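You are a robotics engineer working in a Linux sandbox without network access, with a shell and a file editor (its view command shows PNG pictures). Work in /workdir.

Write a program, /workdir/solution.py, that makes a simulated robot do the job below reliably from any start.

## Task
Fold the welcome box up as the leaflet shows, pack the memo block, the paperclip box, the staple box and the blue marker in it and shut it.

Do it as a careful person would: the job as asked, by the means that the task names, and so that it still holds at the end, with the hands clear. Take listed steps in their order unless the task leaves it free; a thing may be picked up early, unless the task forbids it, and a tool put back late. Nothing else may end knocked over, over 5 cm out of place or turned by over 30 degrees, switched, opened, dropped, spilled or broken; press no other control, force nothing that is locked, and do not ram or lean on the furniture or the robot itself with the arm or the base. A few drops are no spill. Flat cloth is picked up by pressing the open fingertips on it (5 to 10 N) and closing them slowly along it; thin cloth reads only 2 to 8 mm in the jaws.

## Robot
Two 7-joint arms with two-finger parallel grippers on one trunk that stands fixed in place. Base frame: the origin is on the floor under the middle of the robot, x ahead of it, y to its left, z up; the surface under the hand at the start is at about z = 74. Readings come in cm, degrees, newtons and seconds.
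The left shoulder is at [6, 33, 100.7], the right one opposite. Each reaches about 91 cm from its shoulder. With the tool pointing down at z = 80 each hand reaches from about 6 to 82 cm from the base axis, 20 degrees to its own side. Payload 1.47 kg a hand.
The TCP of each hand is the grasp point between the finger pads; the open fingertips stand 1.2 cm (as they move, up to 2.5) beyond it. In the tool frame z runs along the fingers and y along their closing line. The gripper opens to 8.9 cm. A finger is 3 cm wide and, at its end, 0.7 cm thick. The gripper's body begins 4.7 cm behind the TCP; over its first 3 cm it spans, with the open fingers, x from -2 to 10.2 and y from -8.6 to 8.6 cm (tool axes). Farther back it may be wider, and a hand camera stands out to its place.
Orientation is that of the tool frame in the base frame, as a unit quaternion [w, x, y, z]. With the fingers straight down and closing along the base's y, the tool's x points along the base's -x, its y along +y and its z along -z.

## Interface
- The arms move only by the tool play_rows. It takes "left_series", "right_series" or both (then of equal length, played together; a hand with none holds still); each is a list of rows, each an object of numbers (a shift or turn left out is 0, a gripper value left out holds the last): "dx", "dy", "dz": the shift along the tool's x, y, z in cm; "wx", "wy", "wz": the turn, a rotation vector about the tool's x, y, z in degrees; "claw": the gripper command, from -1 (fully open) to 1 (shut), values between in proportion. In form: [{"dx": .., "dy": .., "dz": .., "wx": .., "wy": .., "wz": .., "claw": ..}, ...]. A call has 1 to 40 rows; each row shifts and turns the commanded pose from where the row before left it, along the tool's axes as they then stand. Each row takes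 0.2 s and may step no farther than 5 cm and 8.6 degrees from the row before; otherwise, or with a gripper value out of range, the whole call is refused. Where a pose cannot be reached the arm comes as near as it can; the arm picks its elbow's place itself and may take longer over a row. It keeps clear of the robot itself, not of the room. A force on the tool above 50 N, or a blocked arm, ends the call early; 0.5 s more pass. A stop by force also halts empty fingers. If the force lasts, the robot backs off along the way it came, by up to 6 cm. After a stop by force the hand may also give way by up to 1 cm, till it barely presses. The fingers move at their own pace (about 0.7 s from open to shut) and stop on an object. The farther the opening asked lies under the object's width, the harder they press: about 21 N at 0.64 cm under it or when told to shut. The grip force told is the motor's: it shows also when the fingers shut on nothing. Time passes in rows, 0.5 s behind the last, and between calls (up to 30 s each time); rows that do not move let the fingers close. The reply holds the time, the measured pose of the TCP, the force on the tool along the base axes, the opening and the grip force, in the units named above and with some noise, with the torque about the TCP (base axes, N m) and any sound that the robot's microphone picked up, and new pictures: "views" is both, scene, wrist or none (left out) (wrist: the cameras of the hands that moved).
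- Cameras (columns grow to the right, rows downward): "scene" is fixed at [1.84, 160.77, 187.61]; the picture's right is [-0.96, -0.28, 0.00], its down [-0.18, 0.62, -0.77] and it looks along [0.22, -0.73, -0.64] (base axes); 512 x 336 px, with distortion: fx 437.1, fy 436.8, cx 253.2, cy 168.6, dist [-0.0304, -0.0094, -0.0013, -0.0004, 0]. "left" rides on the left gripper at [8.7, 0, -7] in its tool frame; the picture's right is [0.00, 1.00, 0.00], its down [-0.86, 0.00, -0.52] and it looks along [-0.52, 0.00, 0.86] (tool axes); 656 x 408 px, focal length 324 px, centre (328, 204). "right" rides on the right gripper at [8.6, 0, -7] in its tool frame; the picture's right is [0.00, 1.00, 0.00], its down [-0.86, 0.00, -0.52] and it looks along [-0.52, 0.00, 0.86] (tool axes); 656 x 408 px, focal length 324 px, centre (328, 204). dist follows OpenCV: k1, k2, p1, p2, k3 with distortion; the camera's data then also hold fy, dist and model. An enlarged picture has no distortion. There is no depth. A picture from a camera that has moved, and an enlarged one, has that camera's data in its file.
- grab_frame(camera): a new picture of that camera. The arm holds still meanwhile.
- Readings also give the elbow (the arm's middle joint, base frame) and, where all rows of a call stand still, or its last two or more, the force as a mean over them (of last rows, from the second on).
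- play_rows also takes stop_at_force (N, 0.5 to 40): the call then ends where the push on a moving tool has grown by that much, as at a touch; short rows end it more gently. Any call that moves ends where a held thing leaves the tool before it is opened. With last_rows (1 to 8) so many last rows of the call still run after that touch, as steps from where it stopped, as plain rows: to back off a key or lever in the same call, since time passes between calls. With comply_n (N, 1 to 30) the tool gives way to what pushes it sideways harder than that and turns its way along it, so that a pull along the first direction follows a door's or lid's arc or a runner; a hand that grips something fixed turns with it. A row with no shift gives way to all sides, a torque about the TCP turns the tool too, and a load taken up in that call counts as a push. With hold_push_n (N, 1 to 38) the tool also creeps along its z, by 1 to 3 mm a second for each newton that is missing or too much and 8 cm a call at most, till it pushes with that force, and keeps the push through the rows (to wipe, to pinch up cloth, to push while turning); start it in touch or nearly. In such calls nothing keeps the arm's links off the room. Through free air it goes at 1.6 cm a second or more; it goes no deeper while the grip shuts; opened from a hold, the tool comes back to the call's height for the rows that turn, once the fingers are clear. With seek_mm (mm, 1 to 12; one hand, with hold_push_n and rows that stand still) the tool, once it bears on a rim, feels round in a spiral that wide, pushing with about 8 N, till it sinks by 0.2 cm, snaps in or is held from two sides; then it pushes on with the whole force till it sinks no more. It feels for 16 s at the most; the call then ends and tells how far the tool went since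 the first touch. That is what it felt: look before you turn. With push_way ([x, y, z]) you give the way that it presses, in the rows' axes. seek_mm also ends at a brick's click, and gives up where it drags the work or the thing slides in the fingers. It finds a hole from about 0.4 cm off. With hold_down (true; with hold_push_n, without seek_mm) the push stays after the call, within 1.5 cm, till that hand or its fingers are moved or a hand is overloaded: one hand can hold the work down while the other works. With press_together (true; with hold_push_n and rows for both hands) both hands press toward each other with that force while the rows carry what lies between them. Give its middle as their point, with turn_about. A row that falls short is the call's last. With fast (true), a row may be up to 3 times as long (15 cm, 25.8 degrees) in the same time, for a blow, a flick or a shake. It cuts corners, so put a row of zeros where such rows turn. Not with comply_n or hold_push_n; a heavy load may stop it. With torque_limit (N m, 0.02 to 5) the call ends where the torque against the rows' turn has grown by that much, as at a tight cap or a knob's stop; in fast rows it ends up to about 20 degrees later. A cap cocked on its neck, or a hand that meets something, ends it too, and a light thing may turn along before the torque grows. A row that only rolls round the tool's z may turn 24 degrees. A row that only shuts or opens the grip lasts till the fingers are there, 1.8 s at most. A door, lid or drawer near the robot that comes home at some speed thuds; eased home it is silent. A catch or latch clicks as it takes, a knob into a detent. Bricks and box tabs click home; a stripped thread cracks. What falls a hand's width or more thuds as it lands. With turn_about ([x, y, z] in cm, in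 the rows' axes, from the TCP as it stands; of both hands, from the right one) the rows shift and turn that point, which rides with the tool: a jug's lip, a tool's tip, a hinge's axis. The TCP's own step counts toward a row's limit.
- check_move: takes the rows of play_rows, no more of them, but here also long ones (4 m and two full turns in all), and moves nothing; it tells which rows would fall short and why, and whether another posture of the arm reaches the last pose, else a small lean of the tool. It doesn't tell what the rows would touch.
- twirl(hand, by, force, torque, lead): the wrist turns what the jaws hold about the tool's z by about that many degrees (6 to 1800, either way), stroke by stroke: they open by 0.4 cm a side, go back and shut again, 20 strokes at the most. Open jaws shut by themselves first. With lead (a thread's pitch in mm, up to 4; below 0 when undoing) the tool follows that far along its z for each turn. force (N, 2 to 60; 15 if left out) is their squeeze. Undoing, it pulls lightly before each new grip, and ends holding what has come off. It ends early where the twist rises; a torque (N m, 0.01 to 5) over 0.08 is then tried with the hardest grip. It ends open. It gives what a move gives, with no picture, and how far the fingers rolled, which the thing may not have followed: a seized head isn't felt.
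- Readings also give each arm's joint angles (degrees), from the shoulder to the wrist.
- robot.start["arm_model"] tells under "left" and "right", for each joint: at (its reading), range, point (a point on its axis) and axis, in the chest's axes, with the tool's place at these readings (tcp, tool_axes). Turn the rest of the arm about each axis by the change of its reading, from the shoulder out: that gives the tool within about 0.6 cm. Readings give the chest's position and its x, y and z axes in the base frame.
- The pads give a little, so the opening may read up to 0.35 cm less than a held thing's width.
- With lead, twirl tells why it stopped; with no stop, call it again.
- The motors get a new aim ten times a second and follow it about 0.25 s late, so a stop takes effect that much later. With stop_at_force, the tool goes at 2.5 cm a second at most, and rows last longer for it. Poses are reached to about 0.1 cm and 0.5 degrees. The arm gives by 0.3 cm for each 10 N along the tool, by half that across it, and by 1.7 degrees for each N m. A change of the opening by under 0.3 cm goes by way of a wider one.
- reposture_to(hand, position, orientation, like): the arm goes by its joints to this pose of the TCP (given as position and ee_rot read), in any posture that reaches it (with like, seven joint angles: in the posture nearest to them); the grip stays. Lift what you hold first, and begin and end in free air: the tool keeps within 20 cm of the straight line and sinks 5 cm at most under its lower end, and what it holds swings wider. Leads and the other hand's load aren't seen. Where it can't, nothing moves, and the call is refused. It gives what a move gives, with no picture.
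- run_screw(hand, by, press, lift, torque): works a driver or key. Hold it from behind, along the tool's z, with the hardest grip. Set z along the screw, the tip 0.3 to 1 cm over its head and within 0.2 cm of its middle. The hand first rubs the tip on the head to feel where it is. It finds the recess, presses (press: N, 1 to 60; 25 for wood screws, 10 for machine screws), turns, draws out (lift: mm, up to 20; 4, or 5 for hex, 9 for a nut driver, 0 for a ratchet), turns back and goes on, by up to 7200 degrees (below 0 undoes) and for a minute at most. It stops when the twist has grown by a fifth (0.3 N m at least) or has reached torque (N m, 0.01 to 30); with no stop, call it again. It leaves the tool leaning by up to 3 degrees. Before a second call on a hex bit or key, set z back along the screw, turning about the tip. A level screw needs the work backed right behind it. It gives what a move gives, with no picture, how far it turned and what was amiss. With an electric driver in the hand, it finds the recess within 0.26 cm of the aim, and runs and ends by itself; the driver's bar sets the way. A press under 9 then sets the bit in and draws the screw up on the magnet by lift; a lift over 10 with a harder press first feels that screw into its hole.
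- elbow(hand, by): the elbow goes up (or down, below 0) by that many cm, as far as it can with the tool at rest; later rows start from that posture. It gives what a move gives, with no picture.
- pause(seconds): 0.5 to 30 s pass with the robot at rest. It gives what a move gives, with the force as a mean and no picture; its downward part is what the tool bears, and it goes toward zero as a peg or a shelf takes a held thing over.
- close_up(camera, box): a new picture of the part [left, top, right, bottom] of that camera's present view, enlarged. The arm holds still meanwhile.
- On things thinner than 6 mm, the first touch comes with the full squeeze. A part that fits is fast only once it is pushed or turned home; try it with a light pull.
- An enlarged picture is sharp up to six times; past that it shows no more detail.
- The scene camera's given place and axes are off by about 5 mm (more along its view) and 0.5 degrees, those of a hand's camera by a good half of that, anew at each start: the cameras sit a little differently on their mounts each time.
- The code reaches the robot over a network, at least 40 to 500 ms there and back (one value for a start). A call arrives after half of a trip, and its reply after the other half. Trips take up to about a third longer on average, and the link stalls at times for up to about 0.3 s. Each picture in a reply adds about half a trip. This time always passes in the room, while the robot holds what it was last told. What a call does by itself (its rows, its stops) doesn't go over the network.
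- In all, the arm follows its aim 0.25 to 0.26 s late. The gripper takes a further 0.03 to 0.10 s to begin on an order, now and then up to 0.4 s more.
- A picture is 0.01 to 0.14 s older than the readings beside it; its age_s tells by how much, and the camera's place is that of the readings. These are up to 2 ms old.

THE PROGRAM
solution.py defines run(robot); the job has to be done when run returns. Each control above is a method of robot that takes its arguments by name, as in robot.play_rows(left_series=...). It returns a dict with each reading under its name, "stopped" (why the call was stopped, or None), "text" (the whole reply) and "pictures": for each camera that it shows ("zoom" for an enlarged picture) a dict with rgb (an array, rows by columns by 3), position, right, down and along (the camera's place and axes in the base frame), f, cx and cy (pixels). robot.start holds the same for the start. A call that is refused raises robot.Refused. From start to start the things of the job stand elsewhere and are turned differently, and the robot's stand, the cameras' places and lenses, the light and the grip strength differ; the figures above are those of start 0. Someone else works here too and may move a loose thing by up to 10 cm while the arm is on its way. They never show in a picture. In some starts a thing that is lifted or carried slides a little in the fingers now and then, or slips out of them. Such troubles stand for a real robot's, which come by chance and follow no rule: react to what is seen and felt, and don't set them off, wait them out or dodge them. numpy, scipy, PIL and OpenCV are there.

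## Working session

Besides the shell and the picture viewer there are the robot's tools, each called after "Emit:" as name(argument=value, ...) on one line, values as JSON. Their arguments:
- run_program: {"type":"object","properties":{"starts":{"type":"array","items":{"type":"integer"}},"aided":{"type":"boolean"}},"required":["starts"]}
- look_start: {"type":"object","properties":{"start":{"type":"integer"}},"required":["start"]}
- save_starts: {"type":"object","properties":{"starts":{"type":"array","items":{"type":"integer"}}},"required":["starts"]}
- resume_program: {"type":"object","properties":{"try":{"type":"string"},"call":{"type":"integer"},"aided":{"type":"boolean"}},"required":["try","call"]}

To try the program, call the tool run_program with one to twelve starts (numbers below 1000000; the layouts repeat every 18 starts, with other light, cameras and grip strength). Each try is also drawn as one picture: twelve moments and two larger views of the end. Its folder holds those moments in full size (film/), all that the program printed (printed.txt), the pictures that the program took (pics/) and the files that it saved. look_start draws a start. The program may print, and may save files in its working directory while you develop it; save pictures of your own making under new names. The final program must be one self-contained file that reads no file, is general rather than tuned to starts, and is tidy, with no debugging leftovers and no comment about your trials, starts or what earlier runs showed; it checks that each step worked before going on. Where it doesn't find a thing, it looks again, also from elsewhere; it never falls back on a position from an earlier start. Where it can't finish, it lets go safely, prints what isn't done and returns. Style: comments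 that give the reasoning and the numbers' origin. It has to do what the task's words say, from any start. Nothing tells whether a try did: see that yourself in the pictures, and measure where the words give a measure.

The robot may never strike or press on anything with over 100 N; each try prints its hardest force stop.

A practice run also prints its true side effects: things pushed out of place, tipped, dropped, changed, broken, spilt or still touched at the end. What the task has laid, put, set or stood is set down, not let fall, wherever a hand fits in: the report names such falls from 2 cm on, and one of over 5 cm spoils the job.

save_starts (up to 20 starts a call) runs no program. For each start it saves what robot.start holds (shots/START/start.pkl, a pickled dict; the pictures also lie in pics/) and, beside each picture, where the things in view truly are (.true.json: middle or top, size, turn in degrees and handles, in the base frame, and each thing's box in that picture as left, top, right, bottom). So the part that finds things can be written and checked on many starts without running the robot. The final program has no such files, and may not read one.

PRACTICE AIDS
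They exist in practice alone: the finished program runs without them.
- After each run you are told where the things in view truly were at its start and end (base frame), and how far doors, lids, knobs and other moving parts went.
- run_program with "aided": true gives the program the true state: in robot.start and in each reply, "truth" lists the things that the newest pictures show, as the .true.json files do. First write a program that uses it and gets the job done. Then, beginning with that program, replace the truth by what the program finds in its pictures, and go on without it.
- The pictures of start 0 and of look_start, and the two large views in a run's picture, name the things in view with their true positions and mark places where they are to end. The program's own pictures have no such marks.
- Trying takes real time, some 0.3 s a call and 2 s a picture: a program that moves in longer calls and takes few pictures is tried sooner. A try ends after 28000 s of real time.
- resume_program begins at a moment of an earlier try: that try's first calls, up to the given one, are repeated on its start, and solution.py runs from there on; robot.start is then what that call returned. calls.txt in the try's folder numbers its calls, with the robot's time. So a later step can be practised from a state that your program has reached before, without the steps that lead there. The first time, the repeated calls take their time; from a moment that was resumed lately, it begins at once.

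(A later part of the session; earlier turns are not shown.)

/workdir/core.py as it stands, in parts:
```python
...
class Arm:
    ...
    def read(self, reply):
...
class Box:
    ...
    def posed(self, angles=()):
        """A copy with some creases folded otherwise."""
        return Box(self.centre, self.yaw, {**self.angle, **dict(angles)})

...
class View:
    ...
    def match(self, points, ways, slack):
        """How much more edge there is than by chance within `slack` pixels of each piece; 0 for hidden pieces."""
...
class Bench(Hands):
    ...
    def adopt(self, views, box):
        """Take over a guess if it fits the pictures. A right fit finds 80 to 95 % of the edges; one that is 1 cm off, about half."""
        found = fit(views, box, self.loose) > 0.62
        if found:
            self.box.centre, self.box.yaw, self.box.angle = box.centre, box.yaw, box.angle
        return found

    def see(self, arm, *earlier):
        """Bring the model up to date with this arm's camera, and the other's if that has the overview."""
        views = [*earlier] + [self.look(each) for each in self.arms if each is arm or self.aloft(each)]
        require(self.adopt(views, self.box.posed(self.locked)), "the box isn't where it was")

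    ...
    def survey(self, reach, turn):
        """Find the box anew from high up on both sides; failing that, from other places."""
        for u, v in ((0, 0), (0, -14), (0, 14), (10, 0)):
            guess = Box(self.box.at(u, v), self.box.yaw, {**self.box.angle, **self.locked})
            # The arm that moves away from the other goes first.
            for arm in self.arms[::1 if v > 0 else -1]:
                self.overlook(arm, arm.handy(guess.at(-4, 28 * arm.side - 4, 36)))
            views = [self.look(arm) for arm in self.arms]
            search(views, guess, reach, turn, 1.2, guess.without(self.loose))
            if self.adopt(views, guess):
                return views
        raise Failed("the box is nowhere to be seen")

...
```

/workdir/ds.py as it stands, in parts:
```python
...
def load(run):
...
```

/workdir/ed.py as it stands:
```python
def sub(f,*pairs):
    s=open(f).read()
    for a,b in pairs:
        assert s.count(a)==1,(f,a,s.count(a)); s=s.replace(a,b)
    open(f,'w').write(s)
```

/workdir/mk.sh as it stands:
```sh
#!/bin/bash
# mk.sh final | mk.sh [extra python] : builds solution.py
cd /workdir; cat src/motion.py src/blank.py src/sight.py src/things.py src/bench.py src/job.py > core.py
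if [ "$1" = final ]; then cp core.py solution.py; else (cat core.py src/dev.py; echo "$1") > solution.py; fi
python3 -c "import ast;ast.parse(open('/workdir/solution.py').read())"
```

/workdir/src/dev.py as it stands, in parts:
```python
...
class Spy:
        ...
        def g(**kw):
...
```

```bash
cd /workdir; python3 - <<'E'
from ed import *
sub('src/bench.py',
('''    def see(self, arm, *earlier):''','''    def adopt_roughly(self, views, guess):
        """The same for the blank while the cameras aren't calibrated: they may disagree by 2 cm, so each picture is fitted by itself."""
        blanks = [guess.posed() for _ in views]
        for view, blank in zip(views, blanks):
            search([view], blank, 3, 5, 0.6)
            if fit([view], blank) < 0.62:
                return False
        self.box.centre, self.box.yaw = np.mean([blank.centre for blank in blanks], 0), np.mean([blank.yaw for blank in blanks])
        return True

    def see(self, arm, *earlier):'''),
('''            if self.adopt(views, guess):
                return views
''','''            if self.adopt(views, guess) if self.home else self.adopt_roughly(views, guess):
                return views
'''))
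E
./mk.sh final >/dev/null; cat > t29.py <<'E'
import pickle, numpy as np, sys, types, time
G={}; exec(open('core.py').read(),G)
View,Box,search,fit,support,refine,turned,Bench=[G[k] for k in 'View Box search fit support refine turned Bench'.split()]
rng=np.random.default_rng(int(sys.argv[1])); K=float(sys.argv[2]); bad=0; n=0
for d,pics,m,c,yaw in pickle.load(open('cal.pkl','rb')):
    new={k:rng.normal(size=6)*K*np.array([.18,.18,.36,.25,.25,.25]) for k in m}
    est={k:np.zeros(6) for k in m}; vs=[]
    for cam,p in pics:
        R0=np.c_[p['right'],p['down'],p['along']]; eye=np.array(p['position'])+R0@m[cam][:3]; A=turned(R0,m[cam][3:])
        R=turned(A,-new[cam][3:]); q=dict(p,position=eye-R@new[cam][:3],right=R[:,0],down=R[:,1],along=R[:,2])
        vs.append(View(q,est[cam]))
    me=types.SimpleNamespace(box=Box((46,14,74),0)); g=Box((46,14,74),0)
    search(vs[:2],g,24,40,1.2); old=fit(vs[:2],g.posed())
    ok=Bench.adopt_roughly(me,vs[:2],g); b=me.box; e0=b.centre-c
    if ok: refine(vs,b,{},(2,5),list(est.values()),(8,6,5,4,3,3,2,2,1.5,1.5,1.5))
    s=min(support([v],b)[1] for v in vs); e=np.linalg.norm(b.centre-c); n+=1
    if not ok or s<0.85 or e>0.15 or old<0.65: print(d[5:],'old',round(old,2),ok,e0[:2].round(1),'s',round(s,2),'e',round(e,2),[new[k].round(1) for k in new],[abs(est[k]-new[k]).max().round(2) for k in new],flush=True)
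    bad+= s<0.75
print('bad',bad,'of',n)
E
(OMP_NUM_THREADS=1 timeout 500 python3 t29.py 1 1.5 > v/1.txt &  OMP_NUM_THREADS=1 timeout 500 python3 t29.py 2 2 > v/2.txt; wait); cut -c1-230 v/1.txt v/2.txt
```

```text
061_start66 old 0.53 True [0.7 0.5] s 0.93 e 0.03 [array([-0.7, -0.5, -0.1, -0.2,  0.1,  0.1]), array([ 0.6, -0.3, -0.2,  0.8,  0.2,  0.2])] [np.float64(0.19), np.float64(0.11)]
061_start99 old 0.62 True [0.2 0. ] s 0.93 e 0.02 [array([ 0.2,  0.2, -0.3, -0. ,  0.2,  0.2]), array([ 0.2,  0.1, -0.1, -0.1,  0.4, -0.8])] [np.float64(0.12), np.float64(0.18)]
062_start105 old 0.84 True [0.1 0.6] s 0.84 e 0.01 [array([-0.1,  0.1, -0.1, -0.3, -0.1, -0.4]), array([ 0. , -0.3, -0.6,  0.5, -0. , -0. ])] [np.float64(0.22), np.float64(0.15)]
062_start114 old 0.54 True [-0.4  0.3] s 0.96 e 0.04 [array([ 0.3, -0.7,  0. , -0.6,  0.4,  0.1]), array([ 0.1, -0.3,  1. ,  0.8, -0.4,  0.1])] [np.float64(0.24), np.float64(0.21)]
064_start70016 old 0.63 True [-0.4  0.5] s 0.9 e 0.03 [array([ 0. , -0.4,  0. , -0. ,  0.3, -0.3]), array([-0.2,  0.1, -1.3,  1.2, -0.3, -0.3])] [np.float64(0.09), np.float64(0.33)]
064_start70021 old 0.38 True [-0.1 -0.6] s 0.94 e 0.02 [array([-0.2, -0.2, -0.2, -0. , -0.5, -0. ]), array([-0.5,  0.4, -0. , -0.2, -0.3, -0.1])] [np.float64(0.14), np.float64(0.06)]
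bad 0 of 27
061_start44 old 0.09 True [-0.2  0.1] s 0.92 e 0.03 [array([ 0.1, -0.2, -0.3, -1.2,  0.9,  0.6]), array([-0.1,  0.3,  0.2, -0.3,  0.5, -0.2])] [np.float64(0.48), np.float64(0.16)]
061_start95 old 0.58 True [0.3 0.7] s 0.9 e 0.03 [array([-0.7,  0.4,  0.7, -0.7,  0.1,  0.6]), array([ 0. ,  0.4,  1.7,  0.1, -0.1, -0.4])] [np.float64(0.24), np.float64(0.1)]
061_start97 old 0.57 True [-0.2  0.3] s 0.95 e 0.04 [array([ 0.2, -0.1, -0.1, -0.1,  0.3, -0.5]), array([-0.6, -0.9,  0.9,  0. ,  0.8, -0. ])] [np.float64(0.26), np.float64(0.33)]
061_start98 old 0.53 True [0.7 0. ] s 0.93 e 0.01 [array([-0.3,  0.2, -0.1, -0.6, -0.4,  0.9]), array([ 0.1,  0.1, -0.2, -0.3,  0.4, -0.1])] [np.float64(0.3), np.float64(0.12)]
062_start101 old 0.63 True [0.6 0.5] s 0.93 e 0.02 [array([-0.2, -0.3, -0.5, -0.4, -0.8, -0.1]), array([ 0.1,  0.3,  0.5,  1.2,  0.2, -0.2])] [np.float64(0.24), np.float64(0.2)]
062_start103 old 0.24 True [-0.3  0.6] s 0.92 e 0.02 [array([ 0.7, -0.4,  0.7, -0.5,  0.2, -1. ]), array([ 0.3, -0.1, -0.7,  0.8,  0.4,  0. ])] [np.float64(0.27), np.float64(0.15)]
062_start105 old 0.45 True [-0.7  0.1] s 0.84 e 0.03 [array([ 0.5, -0.3,  0.4, -0.2,  1. , -0. ]), array([ 0.2, -0.3, -0.6,  0.1, -0.2,  0.2])] [np.float64(0.24), np.float64(0.07)]
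062_start114 old 0.04 True [ 0.3 -0.2] s 0.94 e 0.03 [array([-0.1, -0.3,  0.4,  1. ,  0.1, -0.6]), array([ 0.5, -0.7,  0.4, -0.3,  0.5, -0.4])] [np.float64(0.25), np.float64(0.21)]
062_start116 old 0.51 True [0.1 1. ] s 0.91 e 0.05 [array([ 0.5,  0.1, -1.2, -1. , -0.2,  0.6]), array([ 0. ,  0. , -0.2,  0.4,  0.2,  0.1])] [np.float64(0.39), np.float64(0.3)]
064_start70013 old 0.57 True [-0.9 -1. ] s 0.92 e 0.01 [array([ 0.4, -0.2, -0.3,  1.4,  1.1,  0.5]), array([-0.2,  0.2, -1.6,  0.1, -0.4, -0.6])] [np.float64(0.46), np.float64(0.13)]
064_start70017 old 0.24 True [-0.   0.1] s 0.87 e 0.03 [array([ 0.3, -0.2,  1. ,  0.3, -0.7,  0.4]), array([ 0.3, -1. , -0.5, -0.2, -1. , -0.5])] [np.float64(0.16), np.float64(0.4)]
064_start70019 old 0.55 True [-0.1 -1.4] s 0.91 e 0.04 [array([-0.3,  0.2,  0.2,  1.3, -0.2,  0.6]), array([ 0. ,  0.1, -0.8, -1. , -0.4,  0.4])] [np.float64(0.42), np.float64(0.07)]
064_start70020 old 0.18 True [-0.6  0.8] s 0.9 e 0.04 [array([ 0.6,  0.2,  0.4, -0.4,  0.8,  0.7]), array([-0.2, -0. , -0.7,  0.7,  0.2, -0. ])] [np.float64(0.23), np.float64(0.3)]
064_start70021 old 0.51 True [ 0.4 -0.2] s 0.93 e 0.02 [array([ 0.1,  0.2, -0.3, -0.6, -0.6, -0.9]), array([ 0.2,  0.8, -1.2,  0.1,  0.2, -0.5])] [np.float64(0.43), np.float64(0.23)]
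bad 0 of 27
```

```bash
cd /workdir; python3 - <<'E'
import glob,re,collections
import numpy as np
rows=[]
for d in sorted(glob.glob('runs/06[0-4]_*')):
    try: L=open(d+'/out.txt').read().splitlines()
    except: continue
    if '70018' in d: continue
    for l in L:
        m=re.match(r'(\d+) (\S+) ((?:\d+:[\d.]+/?)+) ',l)
        if m:
            v=[(int(a.split(':')[0]),float(a.split(':')[1])) for a in m[3].split('/')]
            v=[s for c,s in v if c>80]
            if v: rows.append((min(v),d[5:],m[1],m[2],m[3]))
rows.sort(); print(len(rows))
for r in rows[:25]: print(r)
E
cat src/things.py
```

```text
1636
(0.51, '061_start93', '121', 'hop<steady<fold_ears', '524:0.54/357:0.51')
(0.64, '061_start93', '6', 'survey<calibrate', '777:0.89/756:0.64')
(0.78, '062_start108', '6', 'survey<calibrate', '519:0.78/783:0.85')
(0.8, '060_start78', '491', 'go<reach_under_lid<shut', '889:0.91/750:0.80')
(0.8, '062_start110', '330', 'go<fold_wing', '721:0.92/506:0.80')
(0.81, '060_start78', '310', 'hop<bring<steady', '836:0.91/507:0.81')
(0.81, '061_start44', '311', 'check<raise_back', '585:0.81')
(0.81, '062_start107', '270', 'check<raise_back', '523:0.81')
(0.81, '062_start114', '508', 'go<reach_under_lid<shut', '858:0.92/442:0.81')
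(0.82, '060_start86', '203', 'go<fold_front', '539:0.82/399:0.93')
(0.82, '061_start66', '271', 'check<raise_back', '541:0.82')
(0.82, '061_start98', '189', 'check<fold_ear<fold_ears', '390:0.82')
(0.82, '062_start101', '218', 'go<fold_front', '488:0.82/362:0.95')
(0.82, '062_start114', '357', 'go<fold_wing', '815:0.94/465:0.82')
(0.83, '060_start66', '270', 'check<raise_back', '562:0.83')
(0.83, '061_start58', '303', 'go<fold_wing', '674:0.91/504:0.83')
(0.83, '062_start116', '218', 'go<fold_front', '517:0.83/356:0.93')
(0.83, '062_start116', '277', 'check<raise_back', '525:0.83')
(0.83, '064_start70012', '6', 'survey<calibrate', '616:0.83/762:0.86')
(0.83, '064_start70017', '330', 'hop<steady<fold_wing', '701:0.83/346:0.97')
(0.83, '064_start70017', '371', 'go<fold_flap', '821:0.83/871:0.93')
(0.84, '060_start72', '220', 'go<fold_front', '662:0.84/365:0.94')
(0.84, '060_start78', '222', 'go<fold_front', '509:0.84/400:0.96')
(0.84, '061_start66', '337', 'go<fold_wing', '664:0.88/473:0.84')
(0.84, '061_start66', '498', 'go<reach_under_lid<shut', '660:0.84/391:0.84')


# ---------------------------------------------------------------- the other things

class Leaflet:
    """The leaflet's front sheet, A3 across and leaning back by 0.5 cm a cm. Its `centre` is the middle of its foot."""

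    def __init__(self, blank):
        # Till it is seen, it is taken to stand right behind the blank.
        self.centre, self.yaw = blank.at(15.2, 0), blank.yaw

    def edges(self, eye, names=None):
        lines = [[(z / 2, v, z), (0, 1, 0)] for z in (0, 26.5) for v in np.arange(-21, 21, 0.4)]
        lines += [[(z / 2, v, z), unit((1, 0, 2))] for v in (-21, 21) for z in np.arange(0, 26.5, 0.4)]
        points, ways = (np.array(lines) @ rot_z(self.yaw).T).swapaxes(0, 1)
        return self.centre + points, ways, None

    def find(self, views, blank):
        """The right place shows over 90 % of the outline, a wrong one about half. The blank's edges would mislead."""
        for view in views:
            view.hide(np.vstack([blank.corners(name) for name in PANELS]))
        guess = copy.copy(self)
        search(views, guess, 18, 35, 1.2)
        search(views, guess, 1.6, 4, 0.4)
        if support(views, guess)[1] > 0.75:
            self.centre, self.yaw = guess.centre, guess.yaw

    def clearance(self, points):
        """How far points lie in front of it or beside it."""
        u, v, z = np.moveaxis((points - self.centre) @ rot_z(self.yaw), -1, 0)
        return np.maximum(z / 2 - u, abs(v) - 21)


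class Item:
    """A thing lying flat, its long side along `yaw`.

    `patches` are the stretches of its length that bear its hue, `spot` is its place (u, v, turn) in
    the box, and `across` tells whether it is gripped across its length there.
    """

    def __init__(self, name, size, hue, palest, patches, spot, across):
        self.name, (self.length, self.breadth, self.height) = name, size
        self.hue, self.palest, self.patches, self.spot, self.across = hue, palest, patches, spot, across
        self.span = self.breadth if across else self.length
        self.centre, self.yaw, self.troubles = None, 0.0, 0

    def colour(self, view):
        """How much each pixel looks like this thing, from 0 to 1."""
        hue, saturation, value = cv2.split(cv2.cvtColor(blurred(view.rgb, 1) / 255, cv2.COLOR_RGB2HSV))
        return np.float32(np.clip((24 - abs(wrap(hue - self.hue))) / 6, 0, 1) * np.clip((saturation - self.palest) / 0.1, 0, 1)
                          * (value > 0.08) * view.clear)

    def pattern(self, yaw, x, y):
        """Weights for the colour around the middle: for it on the thing, against it next to the thing."""
        along, across = x * cos(yaw) + y * sin(yaw), abs(y * cos(yaw) - x * sin(yaw))
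        out = np.min([np.maximum(np.maximum(low - along, along - high), across - self.breadth / 2) for low, high in self.patches], 0)
        # White labels cover the middle of the boxes, so the border counts most.
        on, off = (out < 0) * np.where(out > -0.7, 1, 0.2), (out > 0.3) & (out < 1.8)
        return np.float32(on / on.sum() - off / off.sum())

    def edges(self, eye, names=None):
        """The outline of the top; for the round marker, of the cut through its axis."""
        z = CARD + self.height / len(self.patches)
        lines = [[(t * self.length / 2, s * self.breadth / 2, z), (1, 0, 0)] for s in (-1, 1) for t in np.linspace(-0.95, 0.95, 40)]
        lines += [[(s * self.length / 2, t * self.breadth / 2, z), (0, 1, 0)]
                  for s in (-1, 1) for t in np.linspace(-0.9, 0.9, round(5 * self.breadth))]
        points, ways = (np.array(lines) @ rot_z(self.yaw).T).swapaxes(0, 1)
        return self.centre + points, ways, None

    def find(self, view, near, reach):
        """Look within `reach` of a point on the table; tells whether the thing is there.

        The picture is laid flat at half the thing's height, where its top and sides stand out alike on both ends.
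        """
        cell = 0.25
        y, x = np.mgrid[-reach - 8:reach + 8:cell, -reach - 8:reach + 8:cell]
        pixels = np.float32(view.project(near + np.dstack([x, y, 0 * x + CARD + self.height / 2]))[0])
        flat = cv2.remap(self.colour(view), pixels, None, cv2.INTER_LINEAR)
        yaws, around = np.arange(0, 180 * len(self.patches), 4), np.mgrid[-9:9.1:cell, -9:9.1:cell]
        score = np.array([cv2.filter2D(flat, -1, self.pattern(yaw, around[1], around[0])) for yaw in yaws]) * (np.hypot(x, y) < reach)
        k, i, j = np.unravel_index(score.argmax(), score.shape)
        # Under glare a thing still scores 0.35; other things of its colour score under 0.2.
        if score.max() < 0.25:
            return False
        # The marker's cap fits either way round; the edges of its barrel tell which.
        fits, cap = [], np.mean(self.patches[-1]) * rot_z(yaws[k])[:, 0]
        for flip in range(len(self.patches)):
            guess = copy.copy(self)
            guess.centre, guess.yaw = near + vec(x[i, j], y[i, j], 0) + 2 * flip * cap, yaws[k] + 180 * flip
            search([view], guess, 0.6, 5, 0.1)
            fits.append((support([view], guess)[1] - 0.2 * flip, guess))
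        share, best = max(fits, key=lambda pair: pair[0])
        # Part of the outline may be hidden, or glare may pale the colour; a plug of that colour is weak in both.
        found = share > max(0.65, 1.1 - score.max())
        if found:
            self.centre, self.yaw = best.centre, best.yaw
        return found


def packing_list():
    """Sizes, hues and least saturations as measured in the pictures; the card has nearly the memo block's hue.

    The places keep 2 cm from the walls where the wings and the flap come down, and leave room for the fingers.
    The memo block is gripped by its ends, which are free in the tray even when it lies against the others.
    """
    return [Item("memo block", (7.6, 5.1, 1.8), 33, 0.25, [(-3.8, 3.8)], (0, -1.4, 90), False),
            Item("paperclip box", (6.0, 4.0, 2.0), 0, 0.14, [(-3.0, 3.0)], (-5.3, -2.0, 90), False),
            Item("staple box", (6.6, 3.6, 1.8), 138, 0.12, [(-3.3, 3.3)], (5.1, -1.8, 90), False),
            Item("blue marker", (13.6, 1.8, 1.8), 218, 0.25, [(-6.8, -6.0), (2.2, 6.8)], (0, 5.2, 0), True)]
```

```bash
cd /workdir; grep -l "slipped" runs/*/out.txt runs/*/printed.txt 2>/dev/null | while read f; do echo "$f: $(grep -h slipped $f | cut -c1-110 | sort -u | head -3 | tr '\n' ';')"; done | tail -20; ls runs | awk -F_ '{print $1}' | uniq -c | tail -22 | tr '\n' ' '; sed -n 1,200p src/dev.py | grep -n "FT\b" | head -20; cat src/blank.py | head -50
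```

```text
runs/063_start5012/printed.txt: Trouble: the paperclip box slipped from the fingers.;
      1 043       1 044       1 045       1 046       1 047       1 048       6 049       1 050       1 051      10 052       2 053      10 054      12 055       8 056      10 057       1 058       1 059      10 060       8 061      10 062      10 063      10 064 119:FT=dict(D0=['swing_up','p + ahead',1],D0f=['swing_up','p + ahead',3],D=['fold_side','pose(150',1],E=['fold_side','keep_bent',2],F=['fold_ear','0.15 - tight',2],F2=['fold_ear','0.15 - tight',3],
126:        job.robot.faults=[list(FT[k]) for k in table.get(layout(job),'').split()]; P('layout',layout(job),table.get(layout(job)))


# ---------------------------------------------------------------- the blank
# Measured on the flat blank, in cm. The origin is on the table under the middle of the base, u
# points away from the robot and v to its left, where the lid is. Creases lie at half the thickness.

CARD = 0.3
HALF_U, HALF_V = 9.65, 9.15     # the base, from crease to crease
WALL = 5.05                     # a wall, from its crease to its edge
EAR_V = 8.85                    # the ears' creases
INNER_END = 19.75               # the inner wall's edge
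LID_START, LID_END = 14.3, 31.63
WING_U = 9.2                    # the wings' creases


def mirrored(half):
    """An outline from its half at u > 0."""
    return half + [(-u, v) for u, v in half[::-1]]


def make_panels():
    """name: (parent, a point of the crease, the way from the crease to the edge, outline)."""
    panels = {
        "base": (None, (0, 0), (0, 0), mirrored([(9.65, -9.15), (9.65, 9.15)])),
        "front wall": ("base", (0, -9.15), (0, -1), mirrored([(9.65, -14.2), (9.65, -9.15)])),
        "wall top": ("front wall", (0, -14.2), (0, -1), mirrored([(9.35, -14.9), (9.35, -14.2)])),
        "inner wall": ("wall top", (0, -14.9), (0, -1), mirrored(
            [(3.65, -19.75), (3.8, -20.05), (6.8, -20.05), (6.95, -19.75), (9.05, -19.75), (9.35, -14.9)])),
        "back wall": ("base", (0, 9.15), (0, 1), mirrored([(9.65, 9.15), (9.65, 14.3)])),
        "lid": ("back wall", (0, 14.3), (0, 1), mirrored([(9.2, 14.3), (9.2, 31.63)])),
        "flap": ("lid", (0, 31.63), (0, 1), mirrored([(9.1, 31.63), (7.5, 35.9)])),
    }
    for side, s in (("near", -1), ("far", 1)):
        def placed(outline, t=1):
            return [(s * u, t * v) for u, v in outline][::s * t]
        panels[side + " side"] = ("base", (s * 9.65, 0), (s, 0),
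                                  placed([(9.65, -8.85), (14.7, -8.85), (14.7, 8.85), (9.65, 8.85)]))
        panels[side + " wing"] = ("lid", (s * 9.2, 23), (s, 0),
                                  placed([(9.2, 14.95), (10.4, 15.4), (11.5, 16.5), (13.45, 19.5), (13.45, 29.2), (9.2, 30.7)]))
        for end, t in (("front", -1), ("back", 1)):
            panels[f"{side} {end} ear"] = (side + " side", (s * 12.2, t * 8.85), (0, t),
                                           placed([(10.0, 8.85), (14.55, 8.85), (14.55, 12.8), (13.55, 14.7), (10.0, 14.7)], t))
    return panels


PANELS = make_panels()
SLOTS = [[(u - 1.85, -8.7), (u - 1.85, -8.2), (u + 1.85, -8.2), (u + 1.85, -8.7)] for u in (-5.3, 5.3)]


def inside(outline, points):
```

```bash
cd /workdir; ./mk.sh final; cp solution.py old/final_b.py; diff old/final_a.py solution.py; awk 'length>140' solution.py; python3 -c "import ast;ast.parse(open('solution.py').read())"; timeout 400 env OMP_NUM_THREADS=1 python3 dry.py 0:2 | tail -4
```

```text
842a843,852
>     def adopt_roughly(self, views, guess):
>         """The same for the blank while the cameras aren't calibrated: they may disagree by 2 cm, so each picture is fitted by itself."""
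>         blanks = [guess.posed() for _ in views]
>         for view, blank in zip(views, blanks):
>             search([view], blank, 3, 5, 0.6)
>             if fit([view], blank) < 0.62:
>                 return False
>         self.box.centre, self.box.yaw = np.mean([blank.centre for blank in blanks], 0), np.mean([blank.yaw for blank in blanks])
>         return True
> 
864c874
<             if self.adopt(views, guess):
---
>             if self.adopt(views, guess) if self.home else self.adopt_roughly(views, guess):
0 [38. 30.] 23 t=778  | far side: leaf=-0.0l@62
1 [46. 18.] 3 t=769  | 
```

Emit:
run_program(starts=[70018,300016,300017,300018,300019,300020,300021,300022,300023,300024,300025,300026])

```text
start 70018: the program ran to its end; ended at 1100 s after 546 calls; force stops 0; side effects: none; picture: runs/065_start70018/film.png
truly, at the start (base frame, cm): welcome box middle [51.0, 27.9, 74.1], turned 1.0 degrees; memo block middle [44.6, -19.8, 75.3], turned -98.0 degrees; welcome box inside top [51.0, 28.0, 74.3], turned 1.0 degrees; paperclip box middle [49.4, -11.2, 75.4], turned 178.0 degrees; staple box middle [41.7, -10.9, 75.3], turned 171.0 degrees; blue marker middle [44.1, -28.5, 75.3], turned 86.0 degrees; stationery tray middle [44.7, -19.3, 74.7], turned 174.0 degrees; welcome box left front ear middle [39.0, 16.0, 74.1], turned to -0.0 degrees (shut 90.0, open 0.0); blue marker cap middle [39.3, -28.2, 75.3], turned 87.0 degrees; welcome box left side middle [38.8, 27.7, 74.1], turned to 0.0 degrees (shut 90.0, open 0.0); welcome box front wall middle [51.2, 16.1, 74.1], turned to -0.0 degrees (shut 90.0, open 0.0); welcome box wall top middle [51.2, 13.3, 74.1], turned to -0.0 degrees (shut 90.0, open 0.0); welcome box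 inner wall middle [51.2, 10.4, 74.1], turned to -0.0 degrees (shut 90.0, open 0.0); welcome box left back ear middle [38.6, 39.4, 74.1], turned to 0.0 degrees (shut 90.0, open 0.0); welcome box back wall middle [50.8, 39.6, 74.1], turned to -0.0 degrees (shut 90.0, open 0.0); welcome box right front ear middle [63.4, 16.3, 74.1], turned to -0.0 degrees (shut 90.0, open 0.0)
truly, at the end (base frame, cm): welcome box wall top middle [48.0, 9.5, 79.2], turned to 91.9 degrees (shut 90.0, open 0.0); welcome box lid flap middle [47.8, 10.3, 77.4], turned to 87.8 degrees (shut 90.0, open 0.0); welcome box front wall middle [48.0, 9.2, 76.7], turned to 89.4 degrees (shut 90.0, open 0.0); welcome box inner wall middle [47.9, 9.9, 76.7], turned to 87.3 degrees (shut 90.0, open 0.0); welcome box lid middle [46.2, 18.9, 79.4], turned to 91.7 degrees (shut 90.0, open 0.0); welcome box back wall middle [44.7, 27.3, 76.7], turned to 87.5 degrees (shut 90.0, open 0.0); welcome box left lid wing middle [37.4, 16.9, 77.4], turned to 95.3 degrees (shut 90.0, open 0.0); stationery tray middle [44.7, -19.3, 74.7], turned 174.0 degrees; welcome box left side middle [36.9, 16.4, 76.7], turned to 89.7 degrees (shut 90.0, open 0.0); welcome box right side middle [55.9, 19.9, 76.7], turned to 89.9 degrees (shut 90.0, open 0.0); welcome box leaflet middle [75.7, 22.3, 87.3], turned -90.0 degrees
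truly, parts that move: welcome box left front ear turns from 90 (shut) to 0 (open) degrees: -0 at the start, -31.3 to 160.7 on the way, 89.6 at the end; welcome box left side turns from 90 (shut) to 0 (open) degrees: 0 at the start, 0 to 147.5 on the way, 89.7 at the end; welcome box front wall turns from 90 (shut) to 0 (open) degrees: -0 at the start, -0 to 90.6 on the way, 89.4 at the end; welcome box wall top turns from 90 (shut) to 0 (open) degrees: -0 at the start, -0 to 97.4 on the way, 91.9 at the end; welcome box inner wall turns from 90 (shut) to 0 (open) degrees: -0 at the start, -0 to 108.7 on the way, 87.3 at the end; welcome box left back ear turns from 90 (shut) to 0 (open) degrees: 0 at the start, -31.3 to 160.3 on the way, 89.5 at the end; welcome box back wall turns from 90 (shut) to 0 (open) degrees: -0 at the start, -0.3 to 90.8 on the way, 87.5 at the end; welcome box right front ear turns from 90 (shut) to 0 (open) degrees: -0 at the start, -58.5 to 158.5 on the way, 89.6 at the end
The box is folded, packed and shut.

start 300016: the program ran to its end; ended at 1084 s after 526 calls; force stops 0; side effects: none; picture: runs/065_start300016/film.png
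truly, at the start (base frame, cm): welcome box middle [40.9, 15.9, 74.1], turned -6.0 degrees; memo block middle [54.2, -22.8, 75.3], turned 159.0 degrees; welcome box inside top [40.9, 16.1, 74.3], turned -6.0 degrees; paperclip box middle [61.4, -29.3, 75.4], turned 75.0 degrees; staple box middle [63.5, -22.0, 75.3], turned 68.0 degrees; blue marker middle [45.8, -20.3, 75.3], turned -17.0 degrees; welcome box right side middle [53.0, 14.7, 74.1], turned to 0.0 degrees (shut 90.0, open 0.0); welcome box front wall middle [39.7, 4.2, 74.1], turned to -0.0 degrees (shut 90.0, open 0.0); welcome box back wall middle [42.0, 27.6, 74.1], turned to -0.0 degrees (shut 90.0, open 0.0); welcome box leaflet middle [67.3, 18.1, 87.3], turned -96.0 degrees; welcome box wall top middle [39.4, 1.4, 74.1], turned to -0.0 degrees (shut 90.0, open 0.0); welcome box right front ear middle [51.9, 3.0, 74.1], turned to -0.0 degrees (shut 90.0, open 0.0); welcome box left side middle [28.7, 17.1, 74.1], turned to 0.0 degrees (shut 90.0, open 0.0); welcome box right back ear middle [54.2, 26.3, 74.1], turned to 0.0 degrees (shut 90.0, open 0.0); welcome box inner wall middle [39.2, -1.4, 74.1], turned to -0.0 degrees (shut 90.0, open 0.0); welcome box left front ear middle [27.6, 5.4, 74.1], turned to -0.0 degrees (shut 90.0, open 0.0)
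truly, at the end (base frame, cm): welcome box wall top middle [42.3, 14.4, 79.2], turned to 91.1 degrees (shut 90.0, open 0.0); welcome box lid flap middle [42.1, 15.2, 77.2], turned to 87.5 degrees (shut 90.0, open 0.0); welcome box front wall middle [42.4, 14.0, 76.7], turned to 89.4 degrees (shut 90.0, open 0.0); welcome box inner wall middle [42.2, 14.7, 76.7], turned to 88.1 degrees (shut 90.0, open 0.0); welcome box lid middle [40.3, 23.7, 79.3], turned to 92.2 degrees (shut 90.0, open 0.0); welcome box back wall middle [38.5, 32.1, 76.7], turned to 87.5 degrees (shut 90.0, open 0.0); welcome box left lid wing middle [31.6, 21.5, 77.3], turned to 98.2 degrees (shut 90.0, open 0.0); welcome box leaflet middle [67.3, 18.1, 87.3], turned -96.0 degrees; welcome box left side middle [31.0, 21.0, 76.7], turned to 89.4 degrees (shut 90.0, open 0.0); welcome box right side middle [49.9, 25.1, 76.7], turned to 89.9 degrees (shut 90.0, open 0.0); stationery tray middle [54.7, -22.9, 74.7], turned 71.0 degrees
truly, parts that move: welcome box right side turns from 90 (shut) to 0 (open) degrees: 0 at the start, 0 to 154 on the way, 89.9 at the end; welcome box front wall turns from 90 (shut) to 0 (open) degrees: -0 at the start, -0 to 90.7 on the way, 89.4 at the end; welcome box back wall turns from 90 (shut) to 0 (open) degrees: -0 at the start, -0.1 to 90.8 on the way, 87.5 at the end; welcome box wall top turns from 90 (shut) to 0 (open) degrees: -0 at the start, -0 to 96.8 on the way, 91.1 at the end; welcome box right front ear turns from 90 (shut) to 0 (open) degrees: -0 at the start, -56.4 to 160.3 on the way, 89.6 at the end; welcome box left side turns from 90 (shut) to 0 (open) degrees: 0 at the start, 0 to 146.8 on the way, 89.4 at the end; welcome box right back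 ear turns from 90 (shut) to 0 (open) degrees: 0 at the start, -56.3 to 160.7 on the way, 89.5 at the end; welcome box inner wall turns from 90 (shut) to 0 (open) degrees: -0 at the start, -0 to 109.4 on the way, 88.1 at the end
The box is folded, packed and shut.

start 300017: the program ran to its end; ended at 1096 s after 589 calls; force stops 0; side effects: none; picture: runs/065_start300017/film.png
truly, at the start (base frame, cm): welcome box middle [40.8, 19.8, 74.1], turned -17.0 degrees; memo block middle [34.6, -21.6, 75.3], turned 70.0 degrees; welcome box inside top [40.8, 19.9, 74.3], turned -17.0 degrees; paperclip box middle [28.2, -29.0, 75.4], turned -14.0 degrees; staple box middle [35.6, -30.9, 75.3], turned -21.0 degrees; blue marker middle [36.9, -13.2, 75.3], turned -106.0 degrees; welcome box right side middle [52.4, 16.1, 74.1], turned to 0.0 degrees (shut 90.0, open 0.0); welcome box front wall middle [37.3, 8.6, 74.1], turned to -0.0 degrees (shut 90.0, open 0.0); welcome box right front ear middle [48.9, 4.9, 74.1], turned to -0.0 degrees (shut 90.0, open 0.0); welcome box wall top middle [36.4, 5.8, 74.1], turned to -0.0 degrees (shut 90.0, open 0.0); stationery tray middle [34.5, -22.1, 74.7], turned -18.0 degrees; welcome box leaflet middle [68.8, 9.1, 87.3], turned -103.0 degrees; welcome box inner wall middle [35.6, 3.1, 74.1], turned to -0.0 degrees (shut 90.0, open 0.0); blue marker cap middle [41.5, -14.5, 75.3], turned -105.0 degrees; welcome box back wall middle [44.2, 31.0, 74.1], turned to -0.0 degrees (shut 90.0, open 0.0); welcome box left side middle [29.1, 23.4, 74.1], turned to 0.0 degrees (shut 90.0, open 0.0)
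truly, at the end (base frame, cm): welcome box wall top middle [43.3, 14.7, 79.3], turned to 90.3 degrees (shut 90.0, open 0.0); welcome box lid flap middle [43.0, 15.5, 77.2], turned to 87.7 degrees (shut 90.0, open 0.0); welcome box front wall middle [43.4, 14.3, 76.7], turned to 89.4 degrees (shut 90.0, open 0.0); welcome box inner wall middle [43.2, 15.0, 76.7], turned to 88.9 degrees (shut 90.0, open 0.0); welcome box lid middle [40.6, 23.8, 79.3], turned to 92.0 degrees (shut 90.0, open 0.0); welcome box leaflet middle [68.8, 9.1, 87.3], turned -103.0 degrees; welcome box left lid wing middle [32.2, 21.1, 77.3], turned to 99.2 degrees (shut 90.0, open 0.0); welcome box back wall middle [38.3, 32.1, 76.7], turned to 87.7 degrees (shut 90.0, open 0.0); welcome box left side middle [31.5, 20.5, 76.7], turned to 89.6 degrees (shut 90.0, open 0.0); welcome box right side middle [50.1, 25.8, 76.7], turned to 89.9 degrees (shut 90.0, open 0.0); stationery tray middle [34.5, -22.1, 74.7], turned -18.0 degrees
truly, parts that move: welcome box right side turns from 90 (shut) to 0 (open) degrees: 0 at the start, 0 to 155.3 on the way, 89.9 at the end; welcome box front wall turns from 90 (shut) to 0 (open) degrees: -0 at the start, -0 to 90.7 on the way, 89.4 at the end; welcome box right front ear turns from 90 (shut) to 0 (open) degrees: -0 at the start, -60.6 to 160.8 on the way, 89.6 at the end; welcome box wall top turns from 90 (shut) to 0 (open) degrees: -0 at the start, -0 to 97 on the way, 90.3 at the end; welcome box inner wall turns from 90 (shut) to 0 (open) degrees: -0 at the start, -0 to 109.3 on the way, 88.9 at the end; welcome box back wall turns from 90 (shut) to 0 (open) degrees: -0 at the start, -0.4 to 91 on the way, 87.7 at the end; welcome box left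 side turns from 90 (shut) to 0 (open) degrees: 0 at the start, 0 to 146.7 on the way, 89.6 at the end; welcome box lid turns from 90 (shut) to 0 (open) degrees: 0 at the start, -2 to 92 on the way, 92 at the end
Trouble: the right arm can't reach its work.
The box is folded, packed and shut.

start 300018: the program ran to its end; ended at 1002 s after 545 calls; force stops 0; side effects: none; picture: runs/065_start300018/film.png
truly, at the start (base frame, cm): welcome box middle [48.9, 20.3, 74.1], turned -8.0 degrees; memo block middle [57.3, -15.0, 75.3], turned -172.0 degrees; welcome box inside top [48.9, 20.5, 74.3], turned -8.0 degrees; paperclip box middle [66.9, -17.1, 75.4], turned 104.0 degrees; staple box middle [65.0, -9.7, 75.3], turned 97.0 degrees; blue marker middle [48.8, -16.9, 75.3], turned 13.0 degrees; welcome box front wall middle [47.3, 8.7, 74.1], turned to -0.0 degrees (shut 90.0, open 0.0); welcome box wall top middle [47.0, 5.8, 74.1], turned to -0.0 degrees (shut 90.0, open 0.0); welcome box left front ear middle [35.2, 10.3, 74.1], turned to -0.0 degrees (shut 90.0, open 0.0); welcome box left side middle [36.8, 21.9, 74.1], turned to 0.0 degrees (shut 90.0, open 0.0); welcome box inner wall middle [46.6, 3.0, 74.1], turned to -0.0 degrees (shut 90.0, open 0.0); welcome box right front ear middle [59.4, 7.0, 74.1], turned to -0.0 degrees (shut 90.0, open 0.0); welcome box right side middle [61.0, 18.7, 74.1], turned to 0.0 degrees (shut 90.0, open 0.0); welcome box back wall middle [50.4, 31.9, 74.1], turned to -0.0 degrees (shut 90.0, open 0.0); welcome box left back ear middle [38.3, 33.5, 74.1], turned to 0.0 degrees (shut 90.0, open 0.0); blue marker cap middle [47.8, -12.2, 75.3], turned 13.0 degrees
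truly, at the end (base frame, cm): welcome box middle [46.5, 19.1, 74.1], turned 16.0 degrees; welcome box wall top middle [48.9, 10.6, 79.2], turned to 91.3 degrees (shut 90.0, open 0.0); welcome box front wall middle [49.0, 10.3, 76.7], turned to 89.4 degrees (shut 90.0, open 0.0); welcome box lid flap middle [48.7, 11.4, 77.2], turned to 87.4 degrees (shut 90.0, open 0.0); welcome box inner wall middle [48.8, 11.0, 76.7], turned to 87.9 degrees (shut 90.0, open 0.0); welcome box lid middle [46.3, 19.8, 79.3], turned to 92.3 degrees (shut 90.0, open 0.0); welcome box back wall middle [44.0, 28.1, 76.7], turned to 87.6 degrees (shut 90.0, open 0.0); stationery tray middle [57.8, -14.9, 74.7], turned 100.0 degrees; welcome box left lid wing middle [37.9, 17.1, 77.3], turned to 99.4 degrees (shut 90.0, open 0.0); welcome box left side middle [37.2, 16.5, 76.7], turned to 89.6 degrees (shut 90.0, open 0.0); welcome box right side middle [55.8, 21.7, 76.7], turned to 89.9 degrees (shut 90.0, open 0.0); welcome box leaflet middle [75.1, 23.2, 87.3], turned -94.0 degrees
truly, parts that move: welcome box front wall turns from 90 (shut) to 0 (open) degrees: -0 at the start, -0 to 90.6 on the way, 89.4 at the end; welcome box wall top turns from 90 (shut) to 0 (open) degrees: -0 at the start, -0.1 to 97.4 on the way, 91.3 at the end; welcome box left front ear turns from 90 (shut) to 0 (open) degrees: -0 at the start, -27.9 to 160.3 on the way, 89.6 at the end; welcome box left side turns from 90 (shut) to 0 (open) degrees: 0 at the start, 0 to 146.6 on the way, 89.6 at the end; welcome box inner wall turns from 90 (shut) to 0 (open) degrees: -0 at the start, -0.1 to 109.2 on the way, 87.9 at the end; welcome box right front ear turns from 90 (shut) to 0 (open) degrees: -0 at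 the start, -56.3 to 159.1 on the way, 89.6 at the end; welcome box right side turns from 90 (shut) to 0 (open) degrees: 0 at the start, 0 to 154 on the way, 89.9 at the end; welcome box back wall turns from 90 (shut) to 0 (open) degrees: -0 at the start, -0.1 to 90.8 on the way, 87.6 at the end
The box is folded, packed and shut.

start 300019: the program ran to its end; ended at 960 s after 531 calls; force stops 0; side effects: none; picture: runs/065_start300019/film.png
truly, at the start (base frame, cm): welcome box middle [41.1, -0.6, 74.1], turned 12.0 degrees; memo block middle [54.7, -32.7, 75.3], turned -180.0 degrees; welcome box inside top [41.0, -0.4, 74.3], turned 12.0 degrees; paperclip box middle [63.8, -36.2, 75.4], turned 96.0 degrees; staple box middle [63.0, -28.6, 75.3], turned 89.0 degrees; blue marker middle [45.9, -33.5, 75.3], turned 5.0 degrees; welcome box right side middle [53.0, 2.0, 74.1], turned to 0.0 degrees (shut 90.0, open 0.0); welcome box front wall middle [43.6, -12.0, 74.1], turned to -0.0 degrees (shut 90.0, open 0.0); welcome box right front ear middle [55.5, -9.5, 74.1], turned to -0.0 degrees (shut 90.0, open 0.0); welcome box wall top middle [44.2, -14.9, 74.1], turned to -0.0 degrees (shut 90.0, open 0.0); welcome box inner wall middle [44.8, -17.6, 74.1], turned to -0.0 degrees (shut 90.0, open 0.0); welcome box leaflet middle [69.0, 6.6, 87.3], turned -77.0 degrees; welcome box back wall middle [38.6, 10.9, 74.1], turned to -0.0 degrees (shut 90.0, open 0.0); welcome box right back ear middle [50.5, 13.4, 74.1], turned to 0.0 degrees (shut 90.0, open 0.0); welcome box left side middle [29.1, -3.2, 74.1], turned to 0.0 degrees (shut 90.0, open 0.0); welcome box left front ear middle [31.6, -14.6, 74.1], turned to -0.0 degrees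 (shut 90.0, open 0.0)
truly, at the end (base frame, cm): welcome box wall top middle [34.9, 5.9, 79.3], turned to 89.6 degrees (shut 90.0, open 0.0); welcome box lid flap middle [35.0, 6.7, 77.2], turned to 87.6 degrees (shut 90.0, open 0.0); welcome box front wall middle [34.9, 5.5, 76.7], turned to 89.4 degrees (shut 90.0, open 0.0); welcome box inner wall middle [35.0, 6.2, 76.7], turned to 89.6 degrees (shut 90.0, open 0.0); welcome box lid middle [35.8, 15.4, 79.3], turned to 92.1 degrees (shut 90.0, open 0.0); welcome box back wall middle [36.6, 23.9, 76.7], turned to 87.7 degrees (shut 90.0, open 0.0); welcome box right side middle [45.4, 13.8, 76.7], turned to 89.8 degrees (shut 90.0, open 0.0); welcome box left side middle [26.1, 15.5, 76.7], turned to 89.5 degrees (shut 90.0, open 0.0); welcome box leaflet middle [69.0, 6.6, 87.3], turned -77.0 degrees
truly, parts that move: welcome box right side turns from 90 (shut) to 0 (open) degrees: 0 at the start, 0 to 155.1 on the way, 89.8 at the end; welcome box front wall turns from 90 (shut) to 0 (open) degrees: -0 at the start, -0 to 90.6 on the way, 89.4 at the end; welcome box right front ear turns from 90 (shut) to 0 (open) degrees: -0 at the start, -59.8 to 160 on the way, 89.6 at the end; welcome box wall top turns from 90 (shut) to 0 (open) degrees: -0 at the start, -0 to 98 on the way, 89.6 at the end; welcome box inner wall turns from 90 (shut) to 0 (open) degrees: -0 at the start, -0 to 109.7 on the way, 89.6 at the end; welcome box back wall turns from 90 (shut) to 0 (open) degrees: -0 at the start, -0.1 to 90.7 on the way, 87.7 at the end; welcome box right back ear turns from 90 (shut) to 0 (open) degrees: 0 at the start, -59.8 to 160.6 on the way, 91.1 at the end; welcome box left side turns from 90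 (shut) to 0 (open) degrees: 0 at the start, 0 to 146.9 on the way, 89.5 at the end
The box is folded, packed and shut.

start 300020: the program ran to its end; ended at 970 s after 551 calls; force stops 0; side effects: none; picture: runs/065_start300020/film.png
truly, at the start (base frame, cm): welcome box middle [45.5, 22.4, 74.1], turned -11.0 degrees; memo block middle [44.7, -31.7, 75.3], turned 103.0 degrees; welcome box inside top [45.5, 22.6, 74.3], turned -11.0 degrees; paperclip box middle [43.3, -41.3, 75.4], turned 19.0 degrees; staple box middle [50.6, -38.9, 75.3], turned 12.0 degrees; blue marker middle [42.1, -23.3, 75.3], turned -73.0 degrees; welcome box inner wall middle [42.2, 5.3, 74.1], turned to -0.0 degrees (shut 90.0, open 0.0); welcome box wall top middle [42.8, 8.0, 74.1], turned to -0.0 degrees (shut 90.0, open 0.0); welcome box front wall middle [43.3, 10.9, 74.1], turned to -0.0 degrees (shut 90.0, open 0.0); stationery tray middle [44.9, -32.1, 74.7], turned 15.0 degrees; welcome box left front ear middle [31.3, 13.1, 74.1], turned to -0.0 degrees (shut 90.0, open 0.0); blue marker cap middle [46.7, -21.9, 75.3], turned -73.0 degrees; welcome box right front ear middle [55.3, 8.6, 74.1], turned to -0.0 degrees (shut 90.0, open 0.0); welcome box left side middle [33.5, 24.7, 74.1], turned to 0.0 degrees (shut 90.0, open 0.0); red plug middle [55.5, -51.8, 74.6], turned 0.0 degrees; welcome box right side middle [57.5, 20.1, 74.1], turned to 0.0 degrees (shut 90.0, open 0.0)
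truly, at the end (base frame, cm): welcome box middle [44.5, 20.1, 74.1], turned 18.0 degrees; welcome box wall top middle [47.2, 11.7, 79.2], turned to 91.5 degrees (shut 90.0, open 0.0); welcome box lid flap middle [46.9, 12.4, 77.3], turned to 87.6 degrees (shut 90.0, open 0.0); welcome box front wall middle [47.3, 11.3, 76.7], turned to 89.4 degrees (shut 90.0, open 0.0); welcome box inner wall middle [47.1, 12.0, 76.7], turned to 87.7 degrees (shut 90.0, open 0.0); welcome box lid middle [44.2, 20.8, 79.3], turned to 92.0 degrees (shut 90.0, open 0.0); welcome box back wall middle [41.6, 28.9, 76.7], turned to 87.5 degrees (shut 90.0, open 0.0); welcome box left side middle [35.3, 17.1, 76.7], turned to 89.7 degrees (shut 90.0, open 0.0); welcome box right side middle [53.6, 23.1, 76.7], turned to 91.2 degrees (shut 90.0, open 0.0); welcome box leaflet middle [77.8, 9.9, 87.3], turned -80.0 degrees
truly, parts that move: welcome box inner wall turns from 90 (shut) to 0 (open) degrees: -0 at the start, -0 to 108.2 on the way, 87.7 at the end; welcome box wall top turns from 90 (shut) to 0 (open) degrees: -0 at the start, -0 to 97 on the way, 91.5 at the end; welcome box front wall turns from 90 (shut) to 0 (open) degrees: -0 at the start, -0 to 90.6 on the way, 89.4 at the end; welcome box left front ear turns from 90 (shut) to 0 (open) degrees: -0 at the start, -29.2 to 160.3 on the way, 89.6 at the end; welcome box right front ear turns from 90 (shut) to 0 (open) degrees: -0 at the start, -60.6 to 157 on the way, 89.6 at the end; welcome box left side turns from 90 (shut) to 0 (open) degrees: 0 at the start, 0 to 147.1 on the way, 89.7 at the end; welcome box right side turns from 90 (shut) to 0 (open) degrees: 0 at the start, 0 to 155.3 on the way, 91.2 at the end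; welcome box back wall turns from 90 (shut) to 0 (open) degrees: -0 at the start, -0.1 to 90.7 on the way, 87.5 at the end
The box is folded, packed and shut.

start 300021: the program ran to its end; ended at 959 s after 541 calls; force stops 0; side effects: none; picture: runs/065_start300021/film.png
truly, at the start (base frame, cm): welcome box middle [56.7, 21.8, 74.1], turned 1.0 degrees; memo block middle [61.3, -23.2, 75.3], turned -45.0 degrees; welcome box inside top [56.7, 22.0, 74.3], turned 1.0 degrees; paperclip box middle [57.4, -14.2, 75.4], turned -129.0 degrees; staple box middle [52.5, -20.1, 75.3], turned -136.0 degrees; blue marker middle [68.0, -28.9, 75.3], turned 139.0 degrees; welcome box left front ear middle [44.8, 9.7, 74.1], turned to -0.0 degrees (shut 90.0, open 0.0); blue marker cap middle [64.8, -32.5, 75.3], turned 139.0 degrees; stationery tray middle [61.0, -22.8, 74.7], turned -133.0 degrees; welcome box front wall middle [57.0, 10.1, 74.1], turned to -0.0 degrees (shut 90.0, open 0.0); welcome box left side middle [44.5, 21.5, 74.1], turned to 0.0 degrees (shut 90.0, open 0.0); welcome box wall top middle [57.1, 7.2, 74.1], turned to -0.0 degrees (shut 90.0, open 0.0); welcome box inner wall middle [57.2, 4.3, 74.1], turned to -0.0 degrees (shut 90.0, open 0.0); blue plug middle [68.3, -42.8, 74.6], turned 0.0 degrees; red plug middle [60.5, -51.8, 74.6], turned 0.0 degrees; black plug middle [72.2, -46.8, 74.6], turned 0.0 degrees
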